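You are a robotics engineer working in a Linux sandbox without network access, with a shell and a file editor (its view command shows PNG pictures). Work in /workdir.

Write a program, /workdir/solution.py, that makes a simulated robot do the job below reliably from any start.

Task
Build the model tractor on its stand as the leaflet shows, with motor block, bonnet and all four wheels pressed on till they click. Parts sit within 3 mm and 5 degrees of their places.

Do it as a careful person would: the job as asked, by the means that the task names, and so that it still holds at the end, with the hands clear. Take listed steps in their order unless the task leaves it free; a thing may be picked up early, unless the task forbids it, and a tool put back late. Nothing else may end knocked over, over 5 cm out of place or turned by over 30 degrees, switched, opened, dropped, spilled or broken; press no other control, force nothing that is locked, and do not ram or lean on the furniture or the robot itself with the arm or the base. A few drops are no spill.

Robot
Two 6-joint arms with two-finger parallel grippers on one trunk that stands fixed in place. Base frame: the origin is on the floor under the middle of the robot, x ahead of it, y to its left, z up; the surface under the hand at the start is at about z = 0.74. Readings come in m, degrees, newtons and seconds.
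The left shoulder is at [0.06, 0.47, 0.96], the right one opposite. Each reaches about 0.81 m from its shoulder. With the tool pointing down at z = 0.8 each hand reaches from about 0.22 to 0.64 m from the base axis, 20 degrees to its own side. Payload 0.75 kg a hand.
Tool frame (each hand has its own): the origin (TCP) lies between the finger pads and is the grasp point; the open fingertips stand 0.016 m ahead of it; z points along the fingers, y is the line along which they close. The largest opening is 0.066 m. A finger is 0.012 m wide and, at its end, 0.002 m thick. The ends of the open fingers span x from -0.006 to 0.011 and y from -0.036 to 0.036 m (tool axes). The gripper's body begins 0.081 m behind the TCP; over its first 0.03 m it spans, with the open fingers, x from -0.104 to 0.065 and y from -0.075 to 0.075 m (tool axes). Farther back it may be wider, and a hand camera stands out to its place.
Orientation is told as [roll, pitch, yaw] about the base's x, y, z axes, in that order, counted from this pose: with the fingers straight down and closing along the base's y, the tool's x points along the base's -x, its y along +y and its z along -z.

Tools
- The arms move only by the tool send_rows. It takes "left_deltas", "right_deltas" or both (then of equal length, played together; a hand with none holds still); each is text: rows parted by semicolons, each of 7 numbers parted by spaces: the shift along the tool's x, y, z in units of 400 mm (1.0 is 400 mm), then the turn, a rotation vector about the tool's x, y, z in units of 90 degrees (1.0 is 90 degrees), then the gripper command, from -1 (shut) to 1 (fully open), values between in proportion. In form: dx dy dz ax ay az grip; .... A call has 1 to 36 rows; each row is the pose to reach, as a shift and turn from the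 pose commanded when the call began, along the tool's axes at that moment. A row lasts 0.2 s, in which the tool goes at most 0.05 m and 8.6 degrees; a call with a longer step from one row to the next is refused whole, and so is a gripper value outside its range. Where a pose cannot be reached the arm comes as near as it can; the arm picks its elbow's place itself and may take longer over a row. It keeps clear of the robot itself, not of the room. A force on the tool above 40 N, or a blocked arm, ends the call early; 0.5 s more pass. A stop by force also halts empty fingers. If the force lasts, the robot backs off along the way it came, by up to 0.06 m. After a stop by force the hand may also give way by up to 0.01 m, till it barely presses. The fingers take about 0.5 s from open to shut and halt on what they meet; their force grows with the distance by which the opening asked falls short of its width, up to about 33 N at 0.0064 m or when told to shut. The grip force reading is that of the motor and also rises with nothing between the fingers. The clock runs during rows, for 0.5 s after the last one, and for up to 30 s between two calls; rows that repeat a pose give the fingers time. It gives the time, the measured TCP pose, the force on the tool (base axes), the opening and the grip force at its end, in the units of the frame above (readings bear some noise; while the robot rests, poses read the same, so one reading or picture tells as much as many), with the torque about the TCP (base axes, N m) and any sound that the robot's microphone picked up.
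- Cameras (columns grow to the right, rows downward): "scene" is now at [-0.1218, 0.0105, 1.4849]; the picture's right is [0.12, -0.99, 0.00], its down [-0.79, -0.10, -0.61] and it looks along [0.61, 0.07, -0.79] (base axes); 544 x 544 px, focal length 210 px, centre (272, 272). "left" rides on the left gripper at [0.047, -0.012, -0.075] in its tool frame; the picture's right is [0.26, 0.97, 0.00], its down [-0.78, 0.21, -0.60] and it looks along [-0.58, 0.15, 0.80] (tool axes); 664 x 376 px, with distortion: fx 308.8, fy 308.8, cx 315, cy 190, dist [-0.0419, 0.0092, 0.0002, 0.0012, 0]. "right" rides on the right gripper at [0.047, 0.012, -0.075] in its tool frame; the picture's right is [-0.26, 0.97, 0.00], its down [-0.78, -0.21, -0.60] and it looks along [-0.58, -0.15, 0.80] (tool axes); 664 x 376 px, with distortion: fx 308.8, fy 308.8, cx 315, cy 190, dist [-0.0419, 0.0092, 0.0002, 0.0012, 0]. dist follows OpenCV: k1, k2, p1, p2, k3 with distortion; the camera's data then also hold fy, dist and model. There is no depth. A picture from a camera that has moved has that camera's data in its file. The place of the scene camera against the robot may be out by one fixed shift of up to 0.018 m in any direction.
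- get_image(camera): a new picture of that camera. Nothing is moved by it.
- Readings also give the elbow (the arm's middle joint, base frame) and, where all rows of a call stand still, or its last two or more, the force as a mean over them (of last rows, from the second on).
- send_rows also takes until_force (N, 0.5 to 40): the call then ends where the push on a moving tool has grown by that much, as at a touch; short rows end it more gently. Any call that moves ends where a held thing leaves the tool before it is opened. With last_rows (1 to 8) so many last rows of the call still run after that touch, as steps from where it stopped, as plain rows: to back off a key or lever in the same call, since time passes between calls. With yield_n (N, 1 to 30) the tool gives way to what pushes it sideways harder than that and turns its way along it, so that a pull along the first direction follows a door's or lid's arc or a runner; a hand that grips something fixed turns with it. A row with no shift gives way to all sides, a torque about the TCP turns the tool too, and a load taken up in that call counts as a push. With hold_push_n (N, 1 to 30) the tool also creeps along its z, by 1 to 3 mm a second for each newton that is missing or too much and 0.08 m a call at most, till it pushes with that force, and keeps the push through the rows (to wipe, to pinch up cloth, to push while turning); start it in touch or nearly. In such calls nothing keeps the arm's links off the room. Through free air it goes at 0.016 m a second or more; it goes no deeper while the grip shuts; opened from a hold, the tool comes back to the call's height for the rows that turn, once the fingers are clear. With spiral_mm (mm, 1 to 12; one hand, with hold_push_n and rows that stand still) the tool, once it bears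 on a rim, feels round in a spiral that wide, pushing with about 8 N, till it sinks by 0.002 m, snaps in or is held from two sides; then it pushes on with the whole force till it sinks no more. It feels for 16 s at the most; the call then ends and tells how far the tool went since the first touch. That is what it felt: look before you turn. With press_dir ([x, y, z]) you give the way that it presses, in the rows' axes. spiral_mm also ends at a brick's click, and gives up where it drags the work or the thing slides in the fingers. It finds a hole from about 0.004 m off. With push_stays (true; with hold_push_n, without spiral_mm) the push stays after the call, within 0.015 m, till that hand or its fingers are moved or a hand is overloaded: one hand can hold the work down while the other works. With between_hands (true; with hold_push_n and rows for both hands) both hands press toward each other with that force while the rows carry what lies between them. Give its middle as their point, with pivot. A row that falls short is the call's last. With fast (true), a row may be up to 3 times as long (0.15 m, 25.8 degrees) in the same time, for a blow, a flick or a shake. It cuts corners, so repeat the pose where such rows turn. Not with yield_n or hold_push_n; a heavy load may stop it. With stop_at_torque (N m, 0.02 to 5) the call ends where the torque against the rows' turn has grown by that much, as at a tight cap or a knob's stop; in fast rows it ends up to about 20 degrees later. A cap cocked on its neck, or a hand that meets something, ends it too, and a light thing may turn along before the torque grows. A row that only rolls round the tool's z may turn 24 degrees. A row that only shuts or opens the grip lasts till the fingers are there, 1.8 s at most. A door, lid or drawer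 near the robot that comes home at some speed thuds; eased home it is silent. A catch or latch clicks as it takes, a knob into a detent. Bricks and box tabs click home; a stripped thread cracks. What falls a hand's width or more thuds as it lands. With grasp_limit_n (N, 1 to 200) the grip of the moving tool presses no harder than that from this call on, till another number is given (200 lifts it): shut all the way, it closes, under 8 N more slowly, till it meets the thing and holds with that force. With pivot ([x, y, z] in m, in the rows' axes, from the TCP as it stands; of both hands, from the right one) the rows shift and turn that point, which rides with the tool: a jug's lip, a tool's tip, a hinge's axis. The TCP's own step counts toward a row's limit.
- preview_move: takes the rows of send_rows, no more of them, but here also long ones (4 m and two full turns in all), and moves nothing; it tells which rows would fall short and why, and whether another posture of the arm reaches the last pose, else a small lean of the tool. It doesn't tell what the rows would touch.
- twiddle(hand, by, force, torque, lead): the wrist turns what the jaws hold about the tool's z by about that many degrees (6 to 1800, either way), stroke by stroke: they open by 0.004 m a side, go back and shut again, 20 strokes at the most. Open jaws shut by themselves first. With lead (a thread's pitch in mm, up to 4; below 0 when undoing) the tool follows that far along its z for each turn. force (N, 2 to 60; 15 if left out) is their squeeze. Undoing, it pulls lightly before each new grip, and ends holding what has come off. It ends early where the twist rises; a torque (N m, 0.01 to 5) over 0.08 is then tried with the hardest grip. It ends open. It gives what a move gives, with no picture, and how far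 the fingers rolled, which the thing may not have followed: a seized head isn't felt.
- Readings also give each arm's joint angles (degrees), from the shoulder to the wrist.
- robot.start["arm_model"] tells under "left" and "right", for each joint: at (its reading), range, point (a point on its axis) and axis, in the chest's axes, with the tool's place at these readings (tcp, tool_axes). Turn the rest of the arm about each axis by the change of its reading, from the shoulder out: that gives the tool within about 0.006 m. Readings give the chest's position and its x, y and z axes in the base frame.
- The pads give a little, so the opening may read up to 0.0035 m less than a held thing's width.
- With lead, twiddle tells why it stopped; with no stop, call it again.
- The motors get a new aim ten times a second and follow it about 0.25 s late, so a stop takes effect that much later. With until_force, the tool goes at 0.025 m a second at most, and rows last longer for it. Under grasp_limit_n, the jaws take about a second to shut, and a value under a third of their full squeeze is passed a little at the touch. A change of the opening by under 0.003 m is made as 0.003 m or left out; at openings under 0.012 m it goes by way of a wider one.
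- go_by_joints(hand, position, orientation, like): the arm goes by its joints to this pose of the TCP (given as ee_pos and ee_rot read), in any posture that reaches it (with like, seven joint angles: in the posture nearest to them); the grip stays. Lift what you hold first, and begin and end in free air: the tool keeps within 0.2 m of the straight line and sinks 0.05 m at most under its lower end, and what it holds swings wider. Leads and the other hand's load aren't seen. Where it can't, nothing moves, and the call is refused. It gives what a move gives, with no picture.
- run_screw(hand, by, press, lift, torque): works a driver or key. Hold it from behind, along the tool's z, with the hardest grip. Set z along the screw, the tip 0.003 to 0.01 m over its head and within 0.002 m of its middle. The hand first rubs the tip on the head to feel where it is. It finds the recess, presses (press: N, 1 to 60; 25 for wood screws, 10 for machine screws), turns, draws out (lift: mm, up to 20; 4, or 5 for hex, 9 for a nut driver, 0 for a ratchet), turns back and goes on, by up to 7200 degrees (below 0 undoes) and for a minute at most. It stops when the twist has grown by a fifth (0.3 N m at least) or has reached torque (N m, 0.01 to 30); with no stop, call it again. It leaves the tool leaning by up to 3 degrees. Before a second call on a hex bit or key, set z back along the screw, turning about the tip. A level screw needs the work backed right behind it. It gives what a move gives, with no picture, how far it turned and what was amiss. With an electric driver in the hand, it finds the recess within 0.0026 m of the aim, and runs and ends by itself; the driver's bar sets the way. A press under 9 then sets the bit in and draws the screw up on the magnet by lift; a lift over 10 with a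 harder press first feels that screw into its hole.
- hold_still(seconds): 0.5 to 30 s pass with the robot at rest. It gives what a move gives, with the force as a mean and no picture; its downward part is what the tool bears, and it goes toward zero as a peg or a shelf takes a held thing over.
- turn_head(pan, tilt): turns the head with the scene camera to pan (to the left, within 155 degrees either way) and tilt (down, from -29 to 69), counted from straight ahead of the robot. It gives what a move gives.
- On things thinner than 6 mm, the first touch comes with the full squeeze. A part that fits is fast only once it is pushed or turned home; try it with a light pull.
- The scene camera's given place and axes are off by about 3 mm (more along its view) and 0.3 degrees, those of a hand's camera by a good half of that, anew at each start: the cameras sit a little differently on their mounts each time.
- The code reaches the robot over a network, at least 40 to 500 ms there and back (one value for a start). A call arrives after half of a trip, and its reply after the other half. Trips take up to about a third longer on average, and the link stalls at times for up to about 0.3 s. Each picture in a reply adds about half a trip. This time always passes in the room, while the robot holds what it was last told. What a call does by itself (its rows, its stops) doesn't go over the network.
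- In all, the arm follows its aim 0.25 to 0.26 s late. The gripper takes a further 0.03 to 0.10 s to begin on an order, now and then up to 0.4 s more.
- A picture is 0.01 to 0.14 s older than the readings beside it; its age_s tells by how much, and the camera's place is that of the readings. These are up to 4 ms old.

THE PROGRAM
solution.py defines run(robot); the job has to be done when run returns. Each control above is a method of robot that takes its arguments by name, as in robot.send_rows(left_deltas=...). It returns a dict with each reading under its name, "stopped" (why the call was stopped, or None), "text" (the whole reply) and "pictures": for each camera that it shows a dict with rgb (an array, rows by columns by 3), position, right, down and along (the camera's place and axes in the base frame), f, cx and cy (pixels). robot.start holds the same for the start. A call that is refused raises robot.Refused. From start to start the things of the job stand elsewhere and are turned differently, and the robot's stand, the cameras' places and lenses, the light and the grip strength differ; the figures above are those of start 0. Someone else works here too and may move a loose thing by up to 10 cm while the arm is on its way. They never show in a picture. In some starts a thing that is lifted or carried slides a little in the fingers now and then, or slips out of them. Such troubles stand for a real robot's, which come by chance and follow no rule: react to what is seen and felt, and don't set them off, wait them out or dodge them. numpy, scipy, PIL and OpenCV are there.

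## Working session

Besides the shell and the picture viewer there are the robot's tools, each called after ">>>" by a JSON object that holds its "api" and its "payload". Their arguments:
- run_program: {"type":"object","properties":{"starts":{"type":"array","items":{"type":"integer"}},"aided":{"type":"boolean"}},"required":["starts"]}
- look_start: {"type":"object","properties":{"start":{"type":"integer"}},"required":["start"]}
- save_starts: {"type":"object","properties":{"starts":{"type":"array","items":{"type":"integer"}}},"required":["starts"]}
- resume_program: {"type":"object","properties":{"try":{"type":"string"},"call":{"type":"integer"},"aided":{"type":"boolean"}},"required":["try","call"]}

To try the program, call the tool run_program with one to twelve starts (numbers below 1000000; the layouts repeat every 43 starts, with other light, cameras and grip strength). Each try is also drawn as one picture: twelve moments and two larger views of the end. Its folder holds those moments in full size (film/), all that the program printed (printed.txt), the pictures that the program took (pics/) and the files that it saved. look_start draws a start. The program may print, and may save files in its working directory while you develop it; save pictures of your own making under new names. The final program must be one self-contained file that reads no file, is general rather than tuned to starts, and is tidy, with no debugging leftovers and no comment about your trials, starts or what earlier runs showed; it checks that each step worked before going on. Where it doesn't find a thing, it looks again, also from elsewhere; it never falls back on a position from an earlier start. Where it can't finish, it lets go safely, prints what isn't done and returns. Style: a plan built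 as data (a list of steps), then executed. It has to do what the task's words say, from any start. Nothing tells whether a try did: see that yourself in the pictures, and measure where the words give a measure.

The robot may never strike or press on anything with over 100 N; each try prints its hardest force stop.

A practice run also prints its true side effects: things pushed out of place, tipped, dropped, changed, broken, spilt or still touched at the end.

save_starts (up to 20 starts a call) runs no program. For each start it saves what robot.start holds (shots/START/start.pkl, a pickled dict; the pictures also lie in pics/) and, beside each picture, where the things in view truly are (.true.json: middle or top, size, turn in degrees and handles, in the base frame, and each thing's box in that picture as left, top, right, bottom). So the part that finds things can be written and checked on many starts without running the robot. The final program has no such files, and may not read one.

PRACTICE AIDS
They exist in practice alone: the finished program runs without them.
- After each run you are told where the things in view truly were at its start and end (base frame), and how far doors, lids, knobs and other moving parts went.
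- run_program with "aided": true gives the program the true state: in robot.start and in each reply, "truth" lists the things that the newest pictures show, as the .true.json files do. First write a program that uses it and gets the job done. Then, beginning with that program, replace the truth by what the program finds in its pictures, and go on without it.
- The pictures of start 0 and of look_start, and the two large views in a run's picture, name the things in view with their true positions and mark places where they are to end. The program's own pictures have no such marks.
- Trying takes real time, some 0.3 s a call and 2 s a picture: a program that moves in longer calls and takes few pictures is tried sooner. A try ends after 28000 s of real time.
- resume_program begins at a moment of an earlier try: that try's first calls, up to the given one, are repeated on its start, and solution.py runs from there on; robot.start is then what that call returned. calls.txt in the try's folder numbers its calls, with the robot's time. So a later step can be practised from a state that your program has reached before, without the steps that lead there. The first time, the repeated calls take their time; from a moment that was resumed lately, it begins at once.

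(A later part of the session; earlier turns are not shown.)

```bash
cd /workdir; cat src/i_skills.py; cat src/h_ways.py; cat src/g_space.py
```

```text
# ---------------------------------------------------------------- looking and moving

WIDE_SEARCH = (14, 10, 8, 5, 3, 2, 2)


class Trouble(Exception):
    """A step cannot be done as things stand."""


class Bench:
    """The robot at the table: what it knows of the things, and how it looks at them and moves among them."""

    def __init__(self, robot, kinds):
        self.rig = Rig(robot)
        self.belief, self.arms = self.rig.belief, self.rig.arms
        self.chassis = Thing(self.belief, CHASSIS)
        self.parts = [Thing(self.belief, kind) for kind in kinds]
        self.ground, self.floor, self.far = Ground(), np.full(CELLS.shape[:2], TABLE + 100), 640.0
        self.cradles = {kind: [] for kind in kinds}

    @property
    def things(self):
        """All that is known to stand somewhere; fitted parts count as part of the chassis."""
        return [thing for thing in (self.chassis, *self.parts) if thing.found and thing.place is None]

    def load(self, arm):
        return next((thing for thing in self.things if thing.parent is arm), None)

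    def space(self, without, hand=None, far=0.0):
        clouds = [apply(thing.pose, thing.model.shell) for thing in self.things if thing is not without]
        if hand:
            clouds.append(apply(hand.pose, hand_cloud(round(hand.gap, -1))))
        return Space(clouds, self.floor, max(far, self.far))

    def check_load(self, arm):
        """Notices when the hand has lost its load, which is then taken to lie below it."""
        load = self.load(arm)
        if load and arm.gap < load.held_gap - 7:
            below = load.kind.standing(pose(load.pose[:3, :3]), *load.middle[:2], BOARD)
            load.restart(None, below, spread(20, 20), below)
            load.doubts = []
            raise Trouble(f'the {load.kind.name} slipped out of the fingers')

    def drive(self, arm, orders, pace):
        """Commands joint angles. True if the motion was stopped."""
        stopped = self.rig.command(arm, orders, pace)
        self.check_load(arm)
        return stopped

    def move(self, arm, path, pace):
        return self.drive(arm, arm.orders_for([arm.angles(tool) for tool in path]), pace)

    def creep(self, arm, goal):
        """A short leg through free air. The next one counts from where the hand has truly come to rest."""
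        if not self.move(arm, [goal], 6.0) and apart(arm.pose, goal)[0] < 6:
            arm.anchor()

    def lean_on(self, arm, force, point, steps=()):
        """Pushes with this force at a point in the tool, and meanwhile takes these steps across it."""
        order = arm.orders_for([arm.joints])[-1] + arm.sag(force, point)
        laps = [order + arm.sway(step, point, unit(force)) + arm.sag(0.2 * step, point) for step in steps]
        self.drive(arm, [order, *laps, order], 5.0)

    def feel_round(self, arm, way, point):
        """Lets the robot feel round for a hole. It is told to press aslant, so that the soft arm pushes along the way."""
        press = unit(arm.point_motion(point)[0] @ arm.sag(way, point))
        self.rig.play({arm: [arm.aim] * 10}, hold_push_n=4, spiral_mm=4, press_dir=(press @ arm.aim[:3, :3]).tolist())
        arm.lose_aim()
        self.check_load(arm)
        self.rig.resync(arm)

    def route(self, arm, goal):
        load = self.load(arm)
        bodies = [(hand_model(round(max(arm.gap, arm.opening))), np.eye(4))] + ([(load.model, load.local)] if load else [])
        return self.space(load, self.rig.other(arm), max(arm.pose[0, 3], goal[0, 3]) + 40).route(arm, goal, bodies)

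    def travel(self, arm, goal):
        self.rig.resync(arm)
        path, shortfall = self.route(arm, goal)
        if path is None:
            raise Trouble('there is no free way for the hand')
        arm.trim = np.zeros(6)
        pace = 10.0 if shortfall > 3 else 28.0 if self.load(arm) else 42.0
        if self.drive(arm, arm.orders_for(path), pace) or apart(arm.pose, goal)[0] > 22:
            arm.lose_aim()
            raise Trouble('the hand was held up on its way')
        arm.anchor()

    def back_off(self, arm):
        """Draws a hand that is close to something back along its fingers."""
        behind = arm.pose @ shift(z=-30)
        if self.space(self.load(arm)).room(hand_model(round(arm.gap)), arm.pose) < 10 and arm.reaches(behind):
            self.move(arm, [behind], 6.0)

    def park(self, arm):
        home = shift(300, arm.side * 360, 1020) @ pointing(-arm.side * 20)
        if apart(arm.pose, home)[0] > 40:
            self.travel(arm, home)

    def viewpoint(self, arm, point, distance, azimuth=0.0, lean=0.0, roll=0.0):
        """A free tool pose, as near as may be to the one asked for, that shows the point between the fingertips."""
        eye = arm.camera.local[:3, 3]
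        sight = unit(np.array([0, 0, 15.0]) - eye)
        space = self.space(self.load(arm), self.rig.other(arm), point[0] + 20)
        options = itertools.product(range(-36, 49, 12), (1, 0.75, 0.5, 0), (0, 30, 70, 120))
        for more_lean, share, farther in sorted(options, key=lambda o: abs(o[0]) + (1 - o[1]) * 35 + o[2] * 0.4):
            turned = pointing(bearing(arm, point) + azimuth * share, lean + more_lean, roll * share)
            tool = shift(*point) @ turned @ shift(*-(eye + sight * (distance + farther)))
            if arm.spare(tool) > 4 and space.room(hand_model(WIDEST), tool) > 12:
                return tool
        raise Trouble('there is no place to look from')

    def look(self, arm, point, distance, **direction):
        viewpoint = self.viewpoint(arm, np.array(point, float), distance, **direction)
        if arm.opening < WIDEST:
            self.rig.grip(arm, WIDEST)
        self.travel(arm, viewpoint)
        return self.rig.picture(arm)

    def measure(self, arm, picture, thing, jumps=(), spans=(8, 5, 3, 2, 2), least=0.25, others=(), start=None):
        """Fits the thing to the picture and, if enough of its edges are found, takes that in.
        jumps: other poses that it may have gone to unnoticed; one is believed if it fits clearly better."""
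        expected, covariance, _ = self.belief.relation(arm.camera, thing)
        view = inverse(arm.camera.pose)
        others = [(other.model, view @ other.pose) for other in others]
        fit = fit_edges(picture, thing.model, expected, covariance, spans, start, others)
        if len(jumps):
            loose = thing.own(spread(4, 8), thing.level)
            rivals = [fit_edges(picture, thing.model, view @ jump, covariance + loose, spans, None, others) for jump in jumps]
            rival = max(rivals, key=lambda rival: rival.support * min(rival.edges, 0.8 * fit.edges + 10))
            if rival.support > max(1.12 * fit.support + 0.02, least):
                thing.loosen(spread(4, 8), thing.level)
                fit = fit_edges(picture, thing.model, expected, covariance + loose, (3, 2), rival.in_camera, others)
        if fit.support < least:
            return False
        self.belief.absorb(arm.camera, thing, fit)
        picture.pose = arm.camera.pose
        return True

    def check_fingers(self, arm, picture):
        """Learns from the fingers' outline how the camera sits on the hand."""
        picture.blocked[:] = np.inf
        expected, covariance, _ = self.belief.relation(arm.camera, arm)
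        fit = fit_edges(picture, finger_model(round(arm.gap, 1)), expected, covariance, (14, 10, 6, 3, 2))
        fit.information = fit.information * 0.3
        self.belief.absorb(arm.camera, arm, fit)
        self.rig.develop(arm, picture)

    def level_chassis(self, where, mm, degrees):
        """Starts afresh from the knowledge that the stand is flat on the table, near this pose."""
        where = shift(*where[:2, 3], TABLE) @ turn(Z, heading(where))
        self.chassis.restart(None, where, spread((mm, mm, 0.4), (0.05, 0.05, degrees)), where)

    def seek_chassis(self, arm, picture):
        """Finds the chassis on its blue plate in a picture, however it is turned."""
        chassis, grid = self.chassis, picture.grid(4)
        blue = likeness(picture.tones(cv2.blur(picture.rgb, (5, 5))[grid[..., 1], grid[..., 0]]), COLOUR_NAMES.index('blue'))
        points = picture.ground(grid[(blue > 0.3) & picture.shows(grid)].tolist() + [[0, 0]])
        points = points[(points[:, 0] > 220) & (points[:, 0] < 680) & (abs(points[:, 1]) < 200)]
        if len(points) < 60:
            return False
        centre = chassis.pose[:3, 3] if chassis.found else np.median(points, axis=0)
        yaws = heading(chassis.pose) + np.arange(-32, 33, 8) if chassis.found else range(0, 360, 8)
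        view = inverse(picture.pose)
        window = Window(picture, apply(view, centre + Z * 44), 190, 4.0)
        guesses = sorted((window.match(chassis.model, view @ shift(*centre) @ turn(Z, yaw)) for yaw in yaws),
                         key=lambda guess: -guess[0])
        fits = [fit_edges(picture, chassis.model, guess, spread(12, 5), (14, 12, *WIDE_SEARCH[1:])) for _, guess in guesses[:5]]
        best = max(fits, key=lambda fit: fit.support)
        if not chassis.found:
            self.level_chassis(picture.pose @ best.in_camera, 40, 10)
        least = 0.22 if chassis.found else 0.3
        seen = best.edges > 200 and self.measure(arm, picture, chassis, (), (4, 3, 2, 2), least, start=best.in_camera)
        chassis.found |= seen
        return seen

    def calibrate(self, arm):
        """Finds the chassis and, by seeing it from several sides, the arm's own errors."""
        self.park(self.rig.other(arm))
        for point in ((450, 0), (380, 0), (520, 0), (450, 60), (450, -60)):
            picture = self.look(arm, self.chassis.middle if self.chassis.found else (*point, 770), 290, azimuth=arm.side * 20)
            self.check_fingers(arm, picture)
            if self.seek_chassis(arm, picture):
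                break
        else:
            raise Trouble('the chassis is not to be seen')
        for azimuth, lean, roll in ((0, 0, 0), (0, 10, 50), (0, 10, -50), (arm.side * 40, 25, 0), (0, 20, -arm.side * 100)):
            picture = self.look(arm, self.chassis.middle, 200, azimuth=azimuth, lean=lean, roll=roll)
            if not self.measure(arm, picture, self.chassis, spans=WIDE_SEARCH, least=0.35):
                self.seek_chassis(arm, picture)

    def refind_chassis(self, arms, park=True):
        """Measures the chassis anew after it may have been shifted."""
        self.level_chassis(self.chassis.pose, 40, 10)
        for arm in arms:
            if park:
                self.park(self.rig.other(arm))
            views = ({}, {'lean': 15, 'roll': 50}, {'lean': 15, 'roll': -50})
            if not any(self.seek_chassis(arm, self.look(arm, self.chassis.middle, 220, **view)) for view in views):
                raise Trouble('the chassis is not to be seen')

    def overview(self):
        """Pictures of both sides of the table."""
        pictures = []
        for arm in self.arms[::-1]:
            self.park(self.rig.other(arm))
            for x, y in ((370, 90), (470, 170), (610, 160), (600, 340), (460, 370), (310, 400), (300, 230)):
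                pictures.append(self.look(arm, (x, arm.side * y, BOARD), 270).without([self.chassis]))
        return pictures

    def map_ground(self, pictures):
        """Maps the table as it would be without the parts that are known to lie on it. Wheels stand in cradles, which stay."""
        loose = [thing for thing in self.things if thing is not self.chassis and not thing.on_edge]
        self.ground = ground = Ground()
        for picture in pictures:
            ground.add(picture.without(loose))
        for part in loose:
            ground.clear((np.linalg.norm(CELLS - part.middle[:2], axis=2) < part.model.reach) & (ground.seen == 0))
        self.floor, self.far = ground.heights(), ground.front + 385

    def survey(self, pictures):
        """Notes where these pictures show the parts that are still to be fitted."""
        pictures = [picture.without([]) for picture in pictures]
        loose = sorted((part for part in self.parts if part.place is None), key=lambda part: EASIEST_FIRST.index(part.kind))
        for part in loose:
            part.found = False
        for part in loose:
            for sighting in self.sightings(part, pictures)[:1]:
                self.assume(part, sighting)
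                for picture in pictures:
                    picture.block(part.model, part.pose)

    def sightings(self, part, pictures, near=None):
        """Where these pictures may show a part, the likeliest first. Places where it was sought in vain count less."""
        def worth(sighting):
            return sighting.clarity * 0.5 ** part.misses_near(sighting.pose)

        sightings = []
        for point in candidates(pictures, part.kind, self.ground.front, 12):
            search = Search(pictures, part.kind, point)
            if search.pictures and (near is None or np.linalg.norm((point - near)[:2]) < 170):
                sightings = sorted(sightings + [search.refined(search.guesses(2))], key=worth, reverse=True)
                if sightings[0].support > 0.36 * part.kind.contrast and worth(sightings[0]) > 650:
                    break
        return [sighting for sighting in sightings if sighting.support > 0.17 * part.kind.contrast]

    def assume(self, part, sighting):
        part.found, part.doubts = True, []
        part.restart(None, sighting.pose, spread(4, 6), sighting.pose)

    def nearer_arm(self, point):
        return min(self.arms, key=lambda arm: np.linalg.norm(arm.shoulder - point))

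    def close_search(self, arm, part, views):
        others = [thing for thing in self.things if thing is not part]
        pictures = [self.look(arm, part.middle, 135 + part.model.reach, **view).without(others) for view in views]
        search = Search(pictures, part.kind, part.middle)
        return search if len(search.pictures) == len(views) else None, pictures[-1]

    @staticmethod
    def socket_views(arm, part, poses):
        """The two directions from which the sockets of a part on its side would show, whichever way round it lies."""
        for where in poses:
            if abs(where[2, 2]) < 0.5:
                sights = wrap(heading(swing(X, where[:3, 2])) - bearing(arm, part.middle) + np.array([0, 180])).clip(-165, 165)
                return [{'azimuth': azimuth, 'lean': 15 * np.cos(np.radians(azimuth - sight)), 'roll': azimuth - sight}
                        for azimuth, sight in zip(sights.clip(-70, 70), sights)]
        return []

    def inspect(self, part):
        """Makes sure from close pictures how a part lies. False if it is not where it was last seen."""
        arm = self.nearer_arm(part.middle)
        self.park(self.rig.other(arm))
        side = arm.side * (-1) ** part.failures
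        views = self.socket_views(arm, part, [part.pose] * (part.kind in WHEELS))
        search, picture = self.close_search(arm, part, views or [{'azimuth': 40 * side, 'lean': 18}, {'azimuth': -25 * side, 'lean': 3}])
        ways = search.right_way_round(search.refined([Sighting(0, part.pose), *search.guesses(5)])) if search else []
        if not ways or ways[0].clarity * 0.7 ** part.misses_near(ways[0].pose) < 380 * 0.8 ** part.failures:
            part.misses.append(part.middle)
            return False
        ways = [way for way in ways if way.score * part.credit(way.pose) > 0.7 * ways[0].score * part.credit(ways[0].pose)]
        if len(ways) > 1:
            views = self.socket_views(arm, part, [way.pose for way in ways])
            search, picture = self.close_search(arm, part, views or [{'lean': 5, 'roll': side * 125} for side in SIDES])
            if search:
                again = [search.polished(way.pose) for way in ways]
                ways = [replace(new, score=old.score + new.score) for old, new in zip(ways, again)]
        best = max(ways, key=lambda way: way.score * part.credit(way.pose)).pose
        part.doubts = [inverse(best) @ part.pose @ doubt for doubt in part.doubts]
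        part.restart(arm.camera, inverse(arm.camera.pose) @ best, spread(1.2, 1.5), best @ shift(*part.model.middle))
        part.hand_to(None)
        self.measure(arm, picture, part, spans=(3, 2, 2), least=0.2 * part.kind.contrast)
        self.settle(part)
        return True

    def settle(self, thing):
        """Takes in that a thing's lowest point touches the table or a board."""
        foot = min(thing.model.extremes, key=lambda point: apply(thing.pose, point)[2])
        at, up = apply(thing.pose, foot), thing.pose[2, :3]
        levels = {min(BOARD, self.floor[cell_of(at + step * 9)]) for step in (X, -X, Y, -Y)}
        miss = min((level - at[2] for level in levels), key=abs)
        if abs(miss) < 6:
            self.belief.constrain(None, thing, [np.r_[up, np.cross(foot, up)]], [miss], [0.8])

    def confirm(self, part, sightings):
        """Looks closely at the likeliest sightings till one proves to be the part."""
        for sighting in sightings[:3]:
            self.assume(part, sighting)
            if self.inspect(part):
                return True
        part.found = False
        return False

    def locate(self, part):
        """Finds a part where it was last, else round about, else anywhere on the table."""
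        if part.found:
            point, arm = np.r_[part.middle[:2], BOARD], self.nearer_arm(part.middle)
            if self.inspect(part):
                return
            part.found = False
            pictures = [self.look(arm, point + step, 270).without(self.things) for step in circle(70, 4)]
            if self.confirm(part, self.sightings(part, pictures, point)):
                return
        pictures = self.overview()
        self.survey(pictures)
        others = [thing for thing in self.things if thing is not part]
        if not any(self.confirm(part, self.sightings(part, [picture.without(things) for picture in pictures]))
                   for things in (others, [])):
            raise Trouble(f'the {part.kind.name} is not to be seen')


# ---------------------------------------------------------------- choosing how to take a part to its place

REGRASP, LEEWAY = 45.0, 1.8
SKEWS = [(shift(*FINGERTIP) @ turn(X, degrees) @ shift(*-FINGERTIP), 5 * abs(degrees)) for degrees in (0, 12, -12)]


def strain(arm, tools, upright=0.006):
    """What is to be said against each of these tool poses; infinite where the arm cannot work there."""
    lean = np.degrees(np.arccos(np.clip(-tools[..., 2, 2], -1, 1)))
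    spare = np.min([arm.spare(near) for near in (tools, tools @ shift(z=-30), shift(z=30) @ tools)], axis=0)
    return np.where((spare > 0) & (lean < 76), upright * lean ** 2 + np.interp(spare, (0, 8, 20), (30, 6, 0)), np.inf)


@dataclass
class Hold:
    """An arm's tool pose on a part that stands at some pose."""
    cost: float
    arm: Arm = None
    where: np.ndarray = None
    tool: np.ndarray = None
    grasp: Grasp = None


NO_HOLD = Hold(np.inf)


class Planner:
    """Finds the cheapest chain of grasps, with stops on the table between them if need be. It works on a graph whose
    nodes are the goal, each arm with each grasp, and the stops. The links between grasps and stops are at first costed
    with only the table in the way, and are checked against the things around when a chain is to use them."""

    def __init__(self, arms, kind, goal, stops, space, shunned):
        """goal: the pose at which the part is to end. stops: gives (pose, cost) for places to set it down."""
        self.arms, self.kind, self.goal, self.space, self.find_stops = arms, kind, goal, space, stops
        self.rooms, self.checked, self.stops = {}, set(), None
        self.holders = list(itertools.product(arms, kind.grasps))
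        self.costs = np.array([grasp.cost + sum(max(0, 30 - 0.6 * apart(grasp.tool, bad.tool)[1]) for bad in shunned)
                               for _, grasp in self.holders])
        self.finish = np.array([self.to_goal(arm, grasp).cost for arm, grasp in self.holders])
        self.onward = self.finish

    def hold(self, arm, where, grasp, fitting=False, leeway=0.0, skew=np.eye(4)):
        """The best way to have this grasp on the part at this pose. What was planned with a margin is later
        allowed some leeway. Fingers that come askew turn the part square as they close."""
        wheres = where @ self.kind.likenesses
        tools = wheres @ grasp.tool @ skew
        costs = strain(arm, tools, 0.03 if fitting else 0.006)
        hand = hand_model(min(WIDEST, grasp.width + (4 if fitting else 8)))
        for index in np.argsort(costs)[:min(6, (costs < 150).sum())]:
            tool, room = tools[index], 15.0
            for near in (tool, tool @ shift(z=-22), moved(tool, where[:3, 2] * 14 if fitting else Z * 14)):
                room = room if room < 0.5 - leeway else min(room, self.room(hand, near))
            if room >= 0.5 - leeway:
                return Hold(costs[index] + 5 * max(0, 4 - room), arm, wheres[index], tool, grasp)
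        return NO_HOLD

    def room(self, hand, tool):
        key = hand, tool.tobytes()
        if key not in self.rooms:
            self.rooms[key] = self.space.room(hand, tool)
        return self.rooms[key]

    def to_goal(self, arm, grasp, leeway=0.0):
        return self.hold(arm, self.goal, grasp, True, leeway) if grasp.builds else NO_HOLD

    def rough(self, where, leeway=0.0, skew=np.eye(4)):
        """For each arm with each grasp, the cost at this pose with only the table in the way."""
        usable = self.kind.clearances(tuple(where[2, :3].round(3))) > 1.5 - leeway
        likeness, grasp = np.nonzero(usable)
        tools = (where @ self.kind.likenesses)[likeness] @ self.kind.tools[grasp] @ skew
        costs = np.full((len(self.arms), *usable.shape), np.inf)
        costs[:, usable] = [strain(arm, tools) for arm in self.arms]
        return costs.min(1).ravel()

    def link_stops(self):
        """Builds the graph; its links lead away from the goal, which is the last node."""
        if self.stops is not None:
            return
        stops = list(self.find_stops())
        self.stops = np.reshape([where for where, _ in stops], (-1, 4, 4))
        puts = np.reshape([self.rough(where) for where in self.stops], (-1, len(self.holders))) + 1
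        picks = puts + self.costs + REGRASP + np.array([cost for _, cost in stops])[:, None]
        links = np.zeros((len(self.holders) + len(stops) + 1,) * 2, np.float32)
        held, resting = slice(len(self.holders)), slice(len(self.holders), -1)
        links[-1, held], links[held, resting], links[resting, held] = self.finish + 1, picks.T, puts
        self.links = csr_matrix(np.where(np.isfinite(links), links, 0))
        self.reckon()

    def reckon(self):
        self.onward, self.next = dijkstra(self.links, indices=self.links.shape[0] - 1, return_predecessors=True)

    def proven(self, node):
        """Checks the cheapest chain from this node. False if it has turned out dearer than reckoned."""
        dearer = False
        while self.stops is not None and self.next[node] < len(self.next) - 1 and len(self.checked) < 2500:
            holder, stop = sorted((node, self.next[node]))
            if (holder, stop) not in self.checked:
                self.checked.add((holder, stop))
                arm, grasp = self.holders[holder]
                more = self.hold(arm, self.stops[stop - len(self.holders)], grasp).cost + 1 - self.links[stop, holder]
                if more > 3:
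                    self.links[stop, holder] += more
                    self.links[holder, stop] += more
                    dearer = True
            node = self.next[node]
        if dearer:
            self.reckon()
        return not dearer

    def cheapest(self, bounds, nodes, find_hold):
        """The best of some first moves, each with a lower bound of its cost and the node to which it leads."""
        holds = {}
        while np.isfinite(totals := bounds + self.onward[nodes]).any():
            index = totals.argmin()
            if index not in holds:
                holds[index], bounds[index] = find_hold(index)
            elif self.proven(nodes[index]):
                return replace(holds[index], cost=totals[index])
        return NO_HOLD

    def first_pick(self, where):
        def find_hold(index):
            (skew, cost), (arm, grasp) = SKEWS[index // len(self.holders)], self.holders[nodes[index]]
            hold = self.hold(arm, where, grasp, leeway=LEEWAY, skew=skew)
            return hold, hold.cost + cost + self.costs[nodes[index]]

        bounds = np.concatenate([self.rough(where, LEEWAY, skew) + cost + self.costs for skew, cost in SKEWS])
        nodes = np.arange(len(bounds)) % len(self.holders)
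        return self.cheapest(bounds, nodes, find_hold)

    def pick(self, where):
        """How best to take the part from this pose."""
        direct = self.first_pick(where)
        if direct.cost < 1.4 * REGRASP:
            return direct
        self.link_stops()
        return self.first_pick(where)

    def stop(self, arm, grasp):
        """Where best to set down a part that is held by this grasp."""
        def find_hold(index):
            hold = self.hold(arm, self.stops[index], grasp, leeway=1.5 * LEEWAY)
            return hold, hold.cost

        self.link_stops()
        bounds = strain(arm, self.stops[:, None] @ self.kind.likenesses @ grasp.tool).min(1)
        return self.cheapest(bounds, len(self.holders) + np.arange(len(self.stops)), find_hold)


# ---------------------------------------------------------------- free space

DOWN = pose(np.diag([-1.0, 1, -1]))
CELL = 3.0
CELLS = np.dstack(np.meshgrid(np.arange(160, 760, CELL), np.arange(-540, 540, CELL), indexing='ij'))


def cell_of(points):
    index = np.clip(np.rint((points[..., :2] - CELLS[0, 0]) / CELL), 0, np.array(CELLS.shape[:2]) - 1).astype(int)
    return index[..., 0], index[..., 1]


def pointing(azimuth, lean=0.0, roll=0.0):
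    """The tool's turn: down, leaning toward the azimuth, then rolled about its own z."""
    return turn(Z, azimuth) @ turn(Y, -lean) @ DOWN @ turn(Z, roll)


def bearing(arm, point):
    return np.degrees(np.arctan2(*(point - arm.shoulder)[1::-1]))


class Space:
    """What a hand and its load must keep clear of: a cloud of points, a height for each cell and a far limit."""

    def __init__(self, clouds, floor, far):
        self.points, self.floor, self.far = np.vstack([np.zeros((0, 3))] + clouds), floor, far

    def room(self, model, where):
        """How far the model is from touching anything, up to 15 mm."""
        corners = apply(where, model.corners)
        low, high = corners.min(0) - 15, corners.max(0) + 15
        near = self.points[((self.points > low) & (self.points < high)).all(1)]
        beyond = np.maximum(self.far - corners[:, 0] + 0.58 * (corners[:, 2] - TABLE), corners[:, 2] - 1080)
        return min(model.distance(apply(inverse(where), near)).min(initial=15), beyond.min(),
                   (corners[:, 2] - self.floor[cell_of(corners)]).min())

    def route(self, arm, goal, bodies):
        """Joint angles that lead to the goal, and by how much that way falls short of being roomy. If need be the
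        hand backs out, rises over the things and comes in along its fingers. bodies: (model, pose in the tool)."""
        def room(tool):
            return min(self.room(model, tool @ offset) for model, offset in bodies)

        def raised(tool, height):
            inward = unit((arm.shoulder - tool[:3, 3]) * [1, 1, 0])
            options = (moved(tool, Z * max(0, height - tool[2, 3]) + inward * mm) for mm in (0, 20, 45, 80))
            return next(filter(arm.reaches, options), tool)

        @lru_cache(maxsize=None)
        def shortfall(a, b):
            worst = 0.0
            for joints in np.linspace(a, b, 2 + int(abs(np.subtract(b, a)).max() / 0.045))[1:]:
                tool = arm.tool(joints)
                wanted = min(12, *(end - 1 + 0.1 * apart(tool, at)[0] for end, at in zip(rooms, ends)))
                free = room(tool)
                if free < min(wanted - 2, 3):
                    return np.inf
                worst = max(worst, wanted - free)
            return worst

        ends = start, _ = arm.pose, goal
        rooms, ways = [room(end) for end in ends], []
        exits = [[end, *filter(arm.reaches, (end @ shift(z=-35), end @ shift(z=-90)))] for end in ends]
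        for out, back in itertools.product(*exits):
            low, high = sorted((out[2, 3], back[2, 3]))
            for height in (low, max(high, low + 40), 910, 960, 1010, 1060):
                tools = [start, out, raised(out, height), raised(back, height), back, goal]
                tools = [start] + [b for a, b in zip(tools, tools[1:]) if not np.allclose(a, b)]
                length = sum(apart(a, b)[0] + 30 for a, b in zip(tools, tools[1:]))
                ways.append((length, [tuple(arm.angles(tool)) for tool in tools]))
        best = None, np.inf
        for _, corners in sorted(ways):
            worst = 0.0
            for leg in zip(corners, corners[1:]):
                worst = worst if worst >= best[1] else max(worst, shortfall(*leg))
            if worst < best[1]:
                best = list(np.array(corners[1:] or corners)), worst
            if worst < 1:
                break
        return best
```

```bash
cd /workdir; cat src/f_kit.py; cat dev/lg.sh; cat dev/en.py; cat dev/hooks2.py
```

```text
# ---------------------------------------------------------------- the parts and how they can be held


FINGERTIP = np.array([3.0, 0, 16.4])
PAD = FINGERTIP - list(itertools.product((-3, 0, 3), [0], range(3, 13)))


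def closing_along(axis, along):
    """The turn of a tool whose fingers close along the axis and point along the other way."""
    return pose(np.array([np.cross(axis, along), axis, along]).T)


@dataclass
class Grip:
    """Two faces of a part that the fingers can take, and how much is to be said against them and against a shallow hold.
    A grip that is not fit for building serves only to turn the part over. step: the degrees between its directions."""
    middle: tuple
    axis: np.ndarray
    width: float
    cost: float = 0.0
    builds: bool = True
    step: int = 15
    shallow: float = 15.0


@dataclass(eq=False)
class Grasp:
    """A grip from one direction: tool is the tool's pose in the part's axes."""
    tool: np.ndarray
    width: float
    cost: float
    builds: bool


@dataclass(eq=False)
class Kind:
    """turns: how many turns about its z leave the part looking the same. travel: how far it goes onto its pegs.
    contrast: how well its edges show against a board. showing: the height at which it stands out most from above.
    hover: how far over the pegs its way down begins. swerve: how far that way bends along its y, round a neighbour."""
    name: str
    model: Model
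    grips: list
    turns: int = 1
    travel: float = 8.0
    clicks: bool = False
    contrast: float = 1.0
    showing: float = 8.0
    hover: float = 25.0
    swerve: float = 0.0

    @cached_property
    def likenesses(self):
        return np.array([turn(Z, 360 * count / self.turns) for count in range(self.turns)])

    @cached_property
    def grasps(self):
        grasps, shell = [], self.model.shell
        directions = [(grip, degrees) for grip in self.grips for degrees in range(0, 360, grip.step)]
        for (grip, degrees), side, depth in itertools.product(directions, SIDES, (5, 0, -5)):
            middle, axis, width = grip.middle, grip.axis, grip.width
            along = apply(turn(axis, degrees), X if axis is Z else Z)
            tool = shift(*middle) @ closing_along(side * axis, along) @ shift(*Z * depth - FINGERTIP)
            if max(self.model.distance(apply(tool, PAD + Y * pad * width / 2)).min() for pad in SIDES) > 2.3:
                continue
            body, closed, opened = apply(inverse(tool), shell), hand_model(width), hand_model(min(WIDEST, width + 8))
            if all(closed.distance(body + X * aside).min() > -1.2 for aside in (2, -2)) and all(
                    opened.distance(body + Z * back).min() > 1.5 for back in (10, 22)):
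                grasps.append(Grasp(tool, width, grip.cost + {5: 0, 0: 5, -5: grip.shallow}[depth], grip.builds))
        return grasps

    @cached_property
    def tools(self):
        return np.array([grasp.tool for grasp in self.grasps])

    @lru_cache(maxsize=None)
    def clearances(self, up):
        """For each likeness and grasp, how far the hand stays above the table when the part lies this way up."""
        ups = np.einsum('i,lij,gjk->lgk', up, self.likenesses[:, :3, :3], self.tools[:, :3])
        lowest = [(ups[:, index, :3] @ hand_model(min(WIDEST, grasp.width + 8)).extremes.T).min(1)
                  for index, grasp in enumerate(self.grasps)]
        return np.where(ups[..., 2] < -0.3, np.transpose(lowest) + ups[..., 3] - (self.model.extremes @ up).min(), -np.inf)

    @cached_property
    def sockets(self):
        return [middle for solid, middle in zip(self.model.solids, self.model.middles) if middle[2] < 0 and solid.colour == 'black']

    @cached_property
    def centre_of_mass(self):
        axes = [np.linspace(low, high, 25) for low, high in zip(self.model.extremes.min(0), self.model.extremes.max(0))]
        grid = np.array(np.meshgrid(*axes)).reshape(3, -1).T
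        return grid[self.model.distance(grid) < 0].mean(0)

    @cached_property
    def rests(self):
        """The turns in which the part can lie on a table, each with the angle by which it may be tipped."""
        ways = unit(np.array([[np.cos(t), np.sin(t)] for t in np.radians(np.arange(0, 360, 5))]))
        rests = []
        for down in np.vstack([np.eye(3), -np.eye(3), self.model.hull.equations[:, :3]]):
            lying = swing(down, -Z)
            points = apply(lying, self.model.extremes - self.centre_of_mass)
            rise = points[:, 2] - points[:, 2].min()
            margin = (points[rise < 0.4, :2] @ ways.T).max(0).min()
            rests.append((lying, np.degrees(np.arctan2(margin, -points[:, 2].min()))))
        distinct = []
        for lying, tipping in sorted(rests, key=lambda rest: -rest[1] - 3 * (abs(rest[0][2, :3]).max() > 0.9999)):
            if tipping > 4.5 and all(angle(lying[2, :3], (known @ like)[2, :3]) > 25
                                   for known, _ in distinct for like in self.likenesses):
                distinct.append((lying, tipping))
        return distinct

    @cached_property
    def flips(self):
        """The turns about its middle after which the part fills much the same space and may be mistaken for itself."""
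        body = self.model.shell[::5]
        turns = [shift(*self.centre_of_mass) @ pose(turned) @ shift(*-self.centre_of_mass)
                 for turned in Rotation.create_group('O').as_matrix()]
        return self.unlike([flip for flip in turns if np.mean(self.model.distance(apply(flip, body)) > 3) < 0.25], 10)

    def alike(self, where, others, degrees):
        """Whether the part at this pose is turned much as at another one, or at one of several."""
        traces = np.einsum('aij,bij->ab', (where @ self.likenesses)[:, :3, :3], np.reshape(others, (-1, 4, 4))[:, :3, :3])
        return traces.max(initial=-1) >= 1 + 2 * np.cos(np.radians(degrees))

    def unlike(self, poses, degrees):
        """Leaves out each pose that is turned like an earlier one."""
        kept = []
        for where in poses:
            if not self.alike(where, kept, degrees):
                kept.append(where)
        return kept

    def standing(self, turned, x, y, floor):
        """The pose with that turn in which the part's middle is over x, y and it touches the floor."""
        middle = apply(turned, self.model.middle)
        return shift(x - middle[0], y - middle[1], floor - apply(turned, self.model.extremes)[:, 2].min()) @ turned


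ROUND = 24

CHASSIS = Kind('chassis', Model(chassis()), [Grip((-19, 0, 72), Y, 30), Grip((14, 0, 60), Y, 26)])
MOTOR = Kind('motor block', Model(motor()), [Grip((2, 0, 15), Y, 27), Grip((0, 0, 14), X, 58, 15, False),
                                             Grip((0, 0, 15), Z, 30, 0, False)], travel=9.0, clicks=True)
GRILLE = Kind('grille', Model(grille()), [Grip((-6.5, 0, 22), Y, 30), Grip((-4, 0, 12), Y, 30, 5), Grip((-3, 0, 27), Y, 30, 20),
                                          Grip((0, 0, 15), X, 16, 0, False), Grip((0, 0, 15), Z, 30, 0, False)],
              contrast=0.7, showing=26.0)
DASH = Kind('dash', Model(dash()), [Grip((0, 0, 19), Y, 30), Grip((0, 0, 18), X, 20, 3)])
BONNET = Kind('bonnet', Model(bonnet()), [Grip((-5, 0, 3), Y, 33, shallow=80), Grip((0, 0, 7), Z, 14, 0, False),
                                          *(Grip((x, 0, 3), Y, 33, 20, False, 30, 80) for x in (-22, 14))], travel=10.0, clicks=True)
REAR_WHEEL = Kind('rear wheel', Model(rear_wheel()), [Grip((29, 0, 10.5), Z, 21)], ROUND, 16.5, True)
FRONT_WHEEL = Kind('front wheel', Model(front_wheel()), [Grip((0, 0, 6.5), Y, 48), Grip((14, 0, 6.5), Z, 13, 10)], ROUND, 9.6, True)
BALLAST = Kind('ballast', Model(ballast()), [Grip((0, 0, 11), Y, 34), Grip((4, 0, 11), Y, 34, 6), Grip((0, 0, 11), X, 18),
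                                             Grip((0, 0, 9), Z, 18, 0, False)], 2)
SEAT = Kind('seat', Model(seat()), [Grip((-2, 0, 16), Y, 30), Grip((0, 0, 14), X, 27, 20)])
MUDGUARD = Kind('mudguard', Model(mudguard()), [Grip((0, -0.5, 10), X, 28, step=5), Grip((0, 16, 26), X, 56, 90),
                                                Grip((0, 16, 30), Y, 18, 70)], hover=32.0, swerve=3.5)
ROLL_BAR = Kind('roll bar', Model(roll_bar()), [Grip((0, 0, 58), Y, 49, 15), Grip((0, 0, 29), Y, 38, 5), Grip((0, 0, 6), Y, 38),
                                                Grip((0, 0, 6), X, 10)], 2)
STEERING_WHEEL = Kind('steering wheel', Model(steering_wheel()), [Grip((0, 0, 15), Y, 33)], ROUND)
AIR_CLEANER = Kind('air cleaner', Model(air_cleaner()), [Grip((0, 0, 17), Y, 16)], ROUND)
EXHAUST = Kind('exhaust', Model(exhaust()), [Grip((0, 0, 12), Y, 12), Grip((0, 0, 20), Y, 12, 12)], ROUND, showing=22.0)
WHEELS, PRESSED_AT_ONCE = (REAR_WHEEL, FRONT_WHEEL), (MOTOR, BONNET)
EASIEST_FIRST = [REAR_WHEEL, FRONT_WHEEL, BONNET, MUDGUARD, DASH, BALLAST, AIR_CLEANER, SEAT, MOTOR, ROLL_BAR, STEERING_WHEEL,
                 GRILLE, EXHAUST]


class Thing(Frame):
    """The chassis or one part. place: where on the chassis it has been fitted. caught: whether it has clicked.
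    source: where it was picked up. shunned: the grasps with which it could not be fitted.
    misses: the points where it was sought in vain. doubts: the ways round, in its own axes, in which it did not go on."""

    def __init__(self, belief, kind):
        super().__init__(belief, None, np.eye(4), spread(1, 1))
        self.kind, self.model, self.found, self.caught = kind, kind.model, False, False
        self.place = self.source = self.taken_by = None
        self.held_gap, self.failures, self.shunned, self.misses, self.doubts = 0.0, 0, [], [], []

    def misses_near(self, where):
        return sum(np.linalg.norm((apply(where, self.model.middle) - miss)[:2]) < 25 for miss in self.misses)

    def credit(self, where):
        """Less than one if the part did not go on when it was taken to lie this way round."""
        return 0.7 ** sum(self.kind.alike(where, self.pose @ doubt, 40) for doubt in self.doubts)

    @property
    def middle(self):
        return apply(self.pose, self.model.middle)

    @property
    def on_edge(self):
        return self.kind in WHEELS and abs(self.pose[2, 2]) < 0.2

    @property
    def grasp(self):
        """How the hand holds the thing at present."""
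        return replace(self.taken_by, tool=inverse(self.local))

    @property
    def level(self):
        """The base's axes at the thing's middle."""
        return shift(*self.middle)
#!/bin/bash
# lg.sh RUN a b [grep -v pattern]: log lines for calls a..b
awk -v a=$2 -v b=$3 '{n=substr($2,2)+0; if ($2 ~ /^#/ && n>=a && n<=b) print}' /workdir/runs/$1/dev.txt | grep -vE "${4:- saw |creep|grip|CHECKP}" | sed -E 's/^ *[0-9]+ //; s/  +/ /g; s/\[ /[/g; s/ \]/]/g; s/([0-9])\.([] ])/\1\2/g; s/ cpu[0-9.]+//' | cut -c1-${5:-210}
import re,sys,glob
def nums(s): return [float(x) for x in re.findall(r'-?\d+\.?\d*',s)]
tot={}
for d in sorted(glob.glob(f'/workdir/runs/{sys.argv[1]}_start*/dev.txt')):
    out=[]; cur=None
    for l in open(d):
        m=re.match(r' *(\d+) #(\d+) +(.*)',l)
        if not m: continue
        n,t=m.group(2),m.group(3)
        if t.startswith('FITTING'): kind=t[8:].split(' left')[0].split(' right')[0]; cur=[f"{kind[:7]}#{n}{'L' if ' left' in t else 'R'}"]; out.append(cur); first=True; spi=''
        elif t.startswith('f.push 5') and cur and first: p=nums(t.split('[')[1].split(']')[0]); first=False
        elif t.startswith('feel_round') and cur and not first: spi='~'
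        elif t.startswith('f.engage'):
            q=nums(t.split('[')[1].split(']')[0]); ok='True' in t
            cur.append(f"({p[0]:.0f},{p[1]:.0f},{p[2]:.0f})"+(f"~({q[0]:.0f},{q[1]:.0f},{q[2]:.0f})" if spi else '')+('' if ok else 'X'))
            s=tot.setdefault(kind,[0,0,0]); s[0]+=1; s[1]+=not spi; s[2]+=ok; first=True; spi=''
        elif t.startswith(('f.slide_on','f.press_home')) and 'False' in t: cur.append(t.split()[0][2:]+'X'+t.split('[')[1].split(']')[0].replace('  ',' '))
        elif t.startswith('< sits False') and cur: cur.append('NOSIT')
    print(d.split('_start')[1].split('/')[0],' | '.join(' '.join(c) for c in out if len(sys.argv)<3 or len(c)>2))
print(tot)
NAMES={'grey motor block':MOTOR,'radiator grille':GRILLE,'dash and fuel tank':DASH,'teal bonnet':BONNET,'rear tractor wheel':REAR_WHEEL,'front tractor wheel':FRONT_WHEEL,'front ballast':BALLAST,'brown tractor seat':SEAT,'mudguard':MUDGUARD,'roll bar':ROLL_BAR,'steering wheel':STEERING_WHEEL,'air cleaner':AIR_CLEANER,'exhaust stack':EXHAUST,'tractor chassis on its stand':CHASSIS}
def brief(x):
    if isinstance(x,Thing): return f'{x.kind.name}@{x.middle.round()} tilt{angle(x.pose[:3,2],Z):.0f} yaw{heading(x.pose):.0f}'
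    if isinstance(x,Arm): return x.name
    if isinstance(x,Hold): return f'Hold({x.cost:.0f} {x.arm.name} w{x.grasp.width} tcp{x.tool[:3,3].round()} z{x.tool[:3,2].round(2)} x{x.tool[:3,0].round(1)} inpart z{(inverse(x.where)@x.tool)[:3,2].round(1)} y{(inverse(x.where)@x.tool)[:3,1].round(1)} p{(inverse(x.where)@x.tool)[:3,3].round()})' if x.arm else 'NOHOLD'
    if isinstance(x,(bool,np.bool_,float,int,str)): return str(x)
    if isinstance(x,tuple): return ','.join(map(brief,x))
    return ''
def truth_near(robot,thing):
    ts=[t for t in robot.truth if NAMES.get(t['name']) is thing.kind]
    if not ts: return ''
    t=min(ts,key=lambda t:np.linalg.norm(np.array(t['centre'])*1000-thing.middle))
    return f"TRUE{(np.array(t['centre'])*1000-thing.middle).round()} tilt{t.get('tilt')} yaw{wrap(t.get('yaw',0)-90):.0f}"
def traced(cls,name):
    f=getattr(cls,name)
    def g(self,*a,**k):
        t=time.process_time()
        r=f(self,*a,**k)
        say('<',name,brief(r),*[brief(x)+(' '+truth_near(self.rig.robot,x) if name in('inspect','sits') else '') for x in a if isinstance(x,Thing)],'cpu%.1f'%(time.process_time()-t)); return r
    setattr(cls,name,g)
for n in('pick','put','inspect','survey','sits','refind_chassis'): traced(Builder,n)
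for n in('pick','stop'): traced(Planner,n)
def offs(f):
    o=f.offset; return f'{o[:3,3].round(1)} r{np.degrees(log_rot(o)).round(1)}'
def traced_f(name):
    f=getattr(Fitting,name)
    def g(self,*a,**k):
        r=f(self,*a,**k); rep=LOG['last']
        say('   f.'+name,*a,*k,brief(r),offs(self),'F',np.round(rep[self.arm.name+'_ft_force']),'CLICK' if self.clicked else ''); return r
    setattr(Fitting,name,g)
for n in('watch','witness','push','land','engage','slide_on','press_home'): traced_f(n)
_bp=Fitting.brace_poses
def brace_poses(self):
    for i,t in enumerate(_bp(self)):
        if i%5==0: say('   brace',apply(inverse(self.bench.chassis.pose)@t,FINGERTIP).round(),t[:3,2].round(2))
        yield t
Fitting.brace_poses=brace_poses
_route=Bench.route
def route(self,arm,goal):
    t=time.process_time(); p,s=_route(self,arm,goal); t=time.process_time()-t
    if s>1 or t>3: say('   route',arm.name,goal[:3,3].round(),'legs',None if p is None else len(p),'short',float(s),'cpu %.1f'%t)
    return p,s
Bench.route=route
_travel=Bench.travel
def travel(self,arm,goal):
    try: _travel(self,arm,goal)
    finally: LOG['marks'].append(('travel',ncall(),arm.name,(arm.pose-goal)[:3,3]))
Bench.travel=travel
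_fco=Fitting.carry_out
def fco(self):
    say('  FITTING',self.part.kind.name,self.arm.name,'z',self.tool_at(0)[:3,2].round(2),'x',self.tool_at(0)[:3,0].round(1)); return _fco(self)
Fitting.carry_out=fco
_creep=Bench.creep
def creep(self,arm,goal):
    _creep(self,arm,goal); say('     creep',(apply(arm.pose,FINGERTIP)-apply(goal,FINGERTIP)).round(1),'%.1f'%apart(arm.pose,goal)[1])
Bench.creep=creep
_measure=Bench.measure
def measure(self,arm,picture,thing,*a,**k):
    before=inverse(arm.camera.pose)@thing.pose
    r=_measure(self,arm,picture,thing,*a,**k)
    LOG['pics'][picture.number].setdefault('tried',[]).append((thing.kind.name,before,inverse(arm.camera.pose)@thing.pose,r,[(p.kind.name,p.place) for p in self.parts if p.place is not None] if thing is self.chassis else []))
    if not r: say('  NOT SEEN',arm.name,thing.kind.name)
    return r
Bench.measure=measure
_rwr=Search.right_way_round
def rwr(self,s):
    ways=_rwr(self,s); say('   ways',*['%.0f/%.2f'%(w.score,w.support) for w in ways[:4]]); return ways
Search.right_way_round=rwr
_grip=Rig.grip
def grip(self,arm,o): _grip(self,arm,o); say('     grip',o,'gap',arm.gap,LOG['last'][arm.name+'_finger_force'])
Rig.grip=grip
_sg=Builder.stand_goal
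def sg(self): g=_sg(self); say('stand',self.chassis.pose[:3,3],heading(self.chassis.pose),'->',g[:3,3],'front',self.ground.front); return g
Builder.stand_goal=sg
def print(*a): say('TROUBLE' if ':' in a[0] else '',*a)
_sightings=Builder.sightings
def sightings(self,part,pictures,near=None):
    t=time.process_time(); r=_sightings(self,part,pictures,near)
    say('< sightings',part.kind.name,*['%s %.0f/%.2f'%(apply(x.pose,part.model.middle).round(),x.score,x.support) for x in r[:3]],'cpu%.1f'%(time.process_time()-t)); return r
Builder.sightings=sightings
def quick_sightings(self,part,pictures,near=None):
    taken=[p.middle for p in self.parts if p.found and p is not part and p.place is None]
    pts=[np.array(t['centre'])*1000 for t in self.rig.robot.all_truth[::-1] if NAMES.get(t['name']) is part.kind]
    pts=[p for p in pts if all(np.linalg.norm(p-q)>25 for q in taken) and p[2]<797]
    if not pts or near is not None: return sightings(self,part,pictures,near)
    search=Search(pictures,part.kind,pts[0])
    return [search.refined(search.guesses(2))] if search.pictures else []
class TimeUp(Exception): pass
CAP=2600
_note=Rig.note
def note(self,reply):
    if reply.get('time_s',0)>CAP: raise TimeUp()
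    return _note(self,reply)
Rig.note=note
def dev_run(robot,b=None,first=0,last=99,most=2):
    b=b or Builder(robot,[s.details[0] for s in PLAN if s.action is Builder.fit]); bad=[]
    try:
        for i,step in list(enumerate(PLAN))[first:last]:
            say('=====',i,step.name)
            if step.action is Builder.check_built and bad: break
            if not b.carry_out(step):
                bad.append(step.name); say('FAILED',step.name)
                if i<3 or len(bad)>=most: break
            checkpoint(b,str(i))
        b.withdraw()
    except TimeUp: bad.append('TIME UP')
    say('END',bad); builtins.print('END',bad)
_fr=Bench.feel_round
def feel_round(self,arm,way,point):
    t=LOG['t']; p=apply(arm.pose,point); _fr(self,arm,way,point); say('   feel_round went',(apply(arm.pose,point)-p).round(1),'press',unit(arm.point_motion(point)[0]@arm.sag(way,point)).round(2),'dt %.0f'%(LOG['t']-t))
Bench.feel_round=feel_round
_ct=Rig.command_together
def ct(self,orders,*a):
    r=_ct(self,orders,*a); rep=LOG['last']
    say('   together',*[f"{apply(x.pose,FINGERTIP).round(1)} F{np.round(rep[x.name+'_ft_force'])}" for x in orders],'clicks',self.clicks); return r
Rig.command_together=ct
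_bo=Squeeze.best_bearings
def bo(self):
    r=_bo(self)
    say('   bearings',*[(b.arm.name,round(b.cost),b.opening,None if b.tool is None else b.tool[:3,2].round(1)) for b in r]); self.now=r; LOG['sq']=None; globals()['SQ']=self; return r
Squeeze.best_bearings=bo
def ct(self,orders,*a):
    r=_ct(self,orders,*a); rep=LOG['last']
    say('   together',*[f"{((apply(b.arm.pose,b.point)-SQ.hub(b.wheel))@SQ.bench.chassis.pose[:3,:3]).round(1)} F{np.round(rep[b.arm.name+'_ft_force'])}" for b in SQ.now],'clicks',self.clicks); return r
Rig.command_together=ct
traced(Builder,'make_room')
```

```bash
cd /workdir; python3 dev/en.py 023 | tr '|' '\n' | grep -E "mudgua|^[0-9]{3} " | cut -c1-200; dev/lg.sh 023_start317 545 600 ' saw |grip|CHECKP' 170 | head -70
```

```text
303 motor b#133L (-0,0,11)~(3,-1,8)X (0,-2,9) 
 mudguar#579L (1,-0,0)X (0,1,8) 
 mudguar#615R 
 mudguar#662R (0,1,8)X (-2,2,8) 
305 motor b#133L (1,1,2) 
 mudguar#705R (0,1,4) 
 mudguar#736L (0,1,4)X (2,1,8) 
317 motor b#132L (-0,1,4) 
 mudguar#556L (-2,1,4)X (-2,1,4)X (-2,1,4)X (-2,1,4)X 
 mudguar#631R (-2,1,4)X (-1,0,7) 
 mudguar#671L (2,0,9)~(0,-2,1) 
324 motor b#132L (-1,0,8) 
 mudguar#507L (0,-1,0)X (0,-1,0)X 
 mudguar#553R (2,-1,4)X (-2,2,8)~(-0,-0,3) slide_onX-0.7 -0.5 6.3 (2,1,12)~(-0,0,0) 
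326 motor b#127L (1,-0,4) 
 mudguar#662L (-1,-1,9)~(-0,2,1) 
 mudguar#692L (-1,-1,9)X (-1,-1,9)X (-2,-0,5) 
328 motor b#108L (0,-0,7) 
 mudguar#689R (0,0,0)X (0,0,0)X (0,0,0)X (0,0,0)X 
 mudguar#743L (0,0,0)X (2,2,9) 
 mudguar#784R (2,-0,8)~(-0,0,1) 
330 motor b#133L (1,1,4) 
 mudguar#523R (0,-1,0)X (1,-1,0) 
 mudguar#559L (1,-0,7) 
332 motor b#132L (-2,1,3) 
 mudguar#768L (-1,0,6)X (-1,0,6)X (-0,-0,6) 
 mudguar#814R (-0,-0,6)X (-0,-0,6)X (1,0,0) 
333 motor b#134L (0,1,9) 
 mudguar#580L 
 mudguar#629L (1,-2,0)X (1,-1,2) 
 mudguar#666R (1,-1,2)X (0,3,8) 
335 motor b#129L (-0,1,4) 
 mudguar#527R (1,0,6)X (1,0,6)X (1,0,6)X (1,0,6)X 
 mudguar#582R (1,0,6) 
 mudguar#610L (1,0,6)X (1,3,7) 
337 motor b#131L (1,-1,4) 
 mudguar#574R (-2,1,8) 
 mudguar#606L (-1,0,4) 
341 motor b#113L (0,-2,2) 
 mudguar#503L (-0,-2,4)X (0,-1,8)X (0,-0,8)X (2,-1,9) 
 mudguar#567R (-0,-0,8)~(-1,-2,1) 
{'motor block': [13, 12, 12], 'grille': [12, 11, 12], 'dash': [12, 9, 12], 'bonnet': [21, 10, 11], 'rear wheel': [29, 23, 25], 'front wheel': [26, 24, 24], 'ballast': [13, 10, 12], 'seat': [13, 13, 12
#548 ways 4705/0.52
#548 < inspect True mudguard@[405 164 767] tilt1 yaw-1 TRUE[-3 4 -1] tilt0 yaw-1
#548 < pick Hold(32 left w28 tcp[405 153 776] z[0 0.28 -0.96] x[-0 -1 -0.3] inpart z[0 0.3 -1] y[-1 -0 0] p[-0 -2 27])
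#551 creep [-0.4 -1.1 0.4] 0.1
#552 creep [0.2 0.5 0.1] 0.2
#554 < pick mudguard@[406 164 767] tilt1 yaw-1
#556 FITTING mudguard left z [-0.02 0.27 -0.96] x [0.1 -1 -0.3]
#558 f.watch True [-1.8 3.9 40.3] r[0.2 0.2 -0.4] F [-5 10 -2] 
#559 creep [-0.1 0.9 0.2] 0.3
#560 creep [4.1 2.3 1.6] 0.4
#561 creep [5.1 2.9 6.7] 1.0
#562 creep [8.6 3 12.8] 1.4
#562 f.land False [9 2.4 24.8] r[-0.7 -0.8 0.9] F [-1 8 19] 
#562 f.engage False [9 2.4 24.8] r[-0.7 -0.8 0.9] F [-1 8 19] 
#564 f.watch True [4.7 2.3 33.9] r[5.1 -0.4 0.5] F [1 -1 -6] 
#568 f.witness True [4.7 0.6 37.3] r[4.6 -0.8 0.5] F [4 -9 -2] 
#569 creep [1.3 1.6 -0.2] 0.3
#570 creep [2 -0.3 2.1] 0.6
#571 creep [2.7 2.9 7.2] 0.3
#571 f.land False [3 4.2 26.2] r[0.1 -0.2 0.3] F [-6 13 13] 
#571 f.engage False [3 4.2 26.2] r[0.1 -0.2 0.3] F [-6 13 13] 
#573 f.watch True [2.4 4.6 36.5] r[1.1 0.4 0] F [5 -8 -3] 
#576 f.witness True [2 3 38.2] r[0.7 0.4 0.1] F [4 -7 -2] 
#577 creep [0.2 1.5 -2.8] 0.6
#578 creep [0.2 2.3 2.3] 0.3
#579 creep [3.6 2.5 7.6] 0.8
#579 f.land False [4 3.7 26.5] r[-0 -0.8 -0.1] F [-4 12 15] 
#579 f.engage False [4 3.7 26.5] r[-0 -0.8 -0.1] F [-4 12 15] 
#581 f.watch True [3.9 3.5 34.5] r[2.5 -1 -0.8] F [1 -1 -5] 
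#584 f.witness True [4 1.6 37.7] r[2.1 -0.9 -0.7] F [2 -2 -3] 
#585 creep [-1.3 -0.4 -1.1] 0.2
#586 creep [1.2 1.3 2.4] 0.4
#587 creep [10.2 3.8 7.8] 1.1
#587 f.land False [10.6 4.3 26.8] r[-0.7 -0.7 0.6] F [-5 12 14] 
#587 f.engage False [10.6 4.3 26.8] r[-0.7 -0.7 0.6] F [-5 12 14] 
#588 < stop Hold(125 left w28 tcp[400 208 773] z[0.02 0.11 -0.99] x[0 -1 -0.1] inpart z[0 0.1 -1] y[-1 -0 -0] p[0 -1 24])
#591 creep [-0.4 -0.2 1] 0.2
#592 creep [-1.6 1 -1.4] 0.6
#595 < put mudguard@[401 217 767] tilt1 yaw0
#595 TROUBLE fit the left mudguard: the mudguard does not go on
#598 < refind_chassis
```

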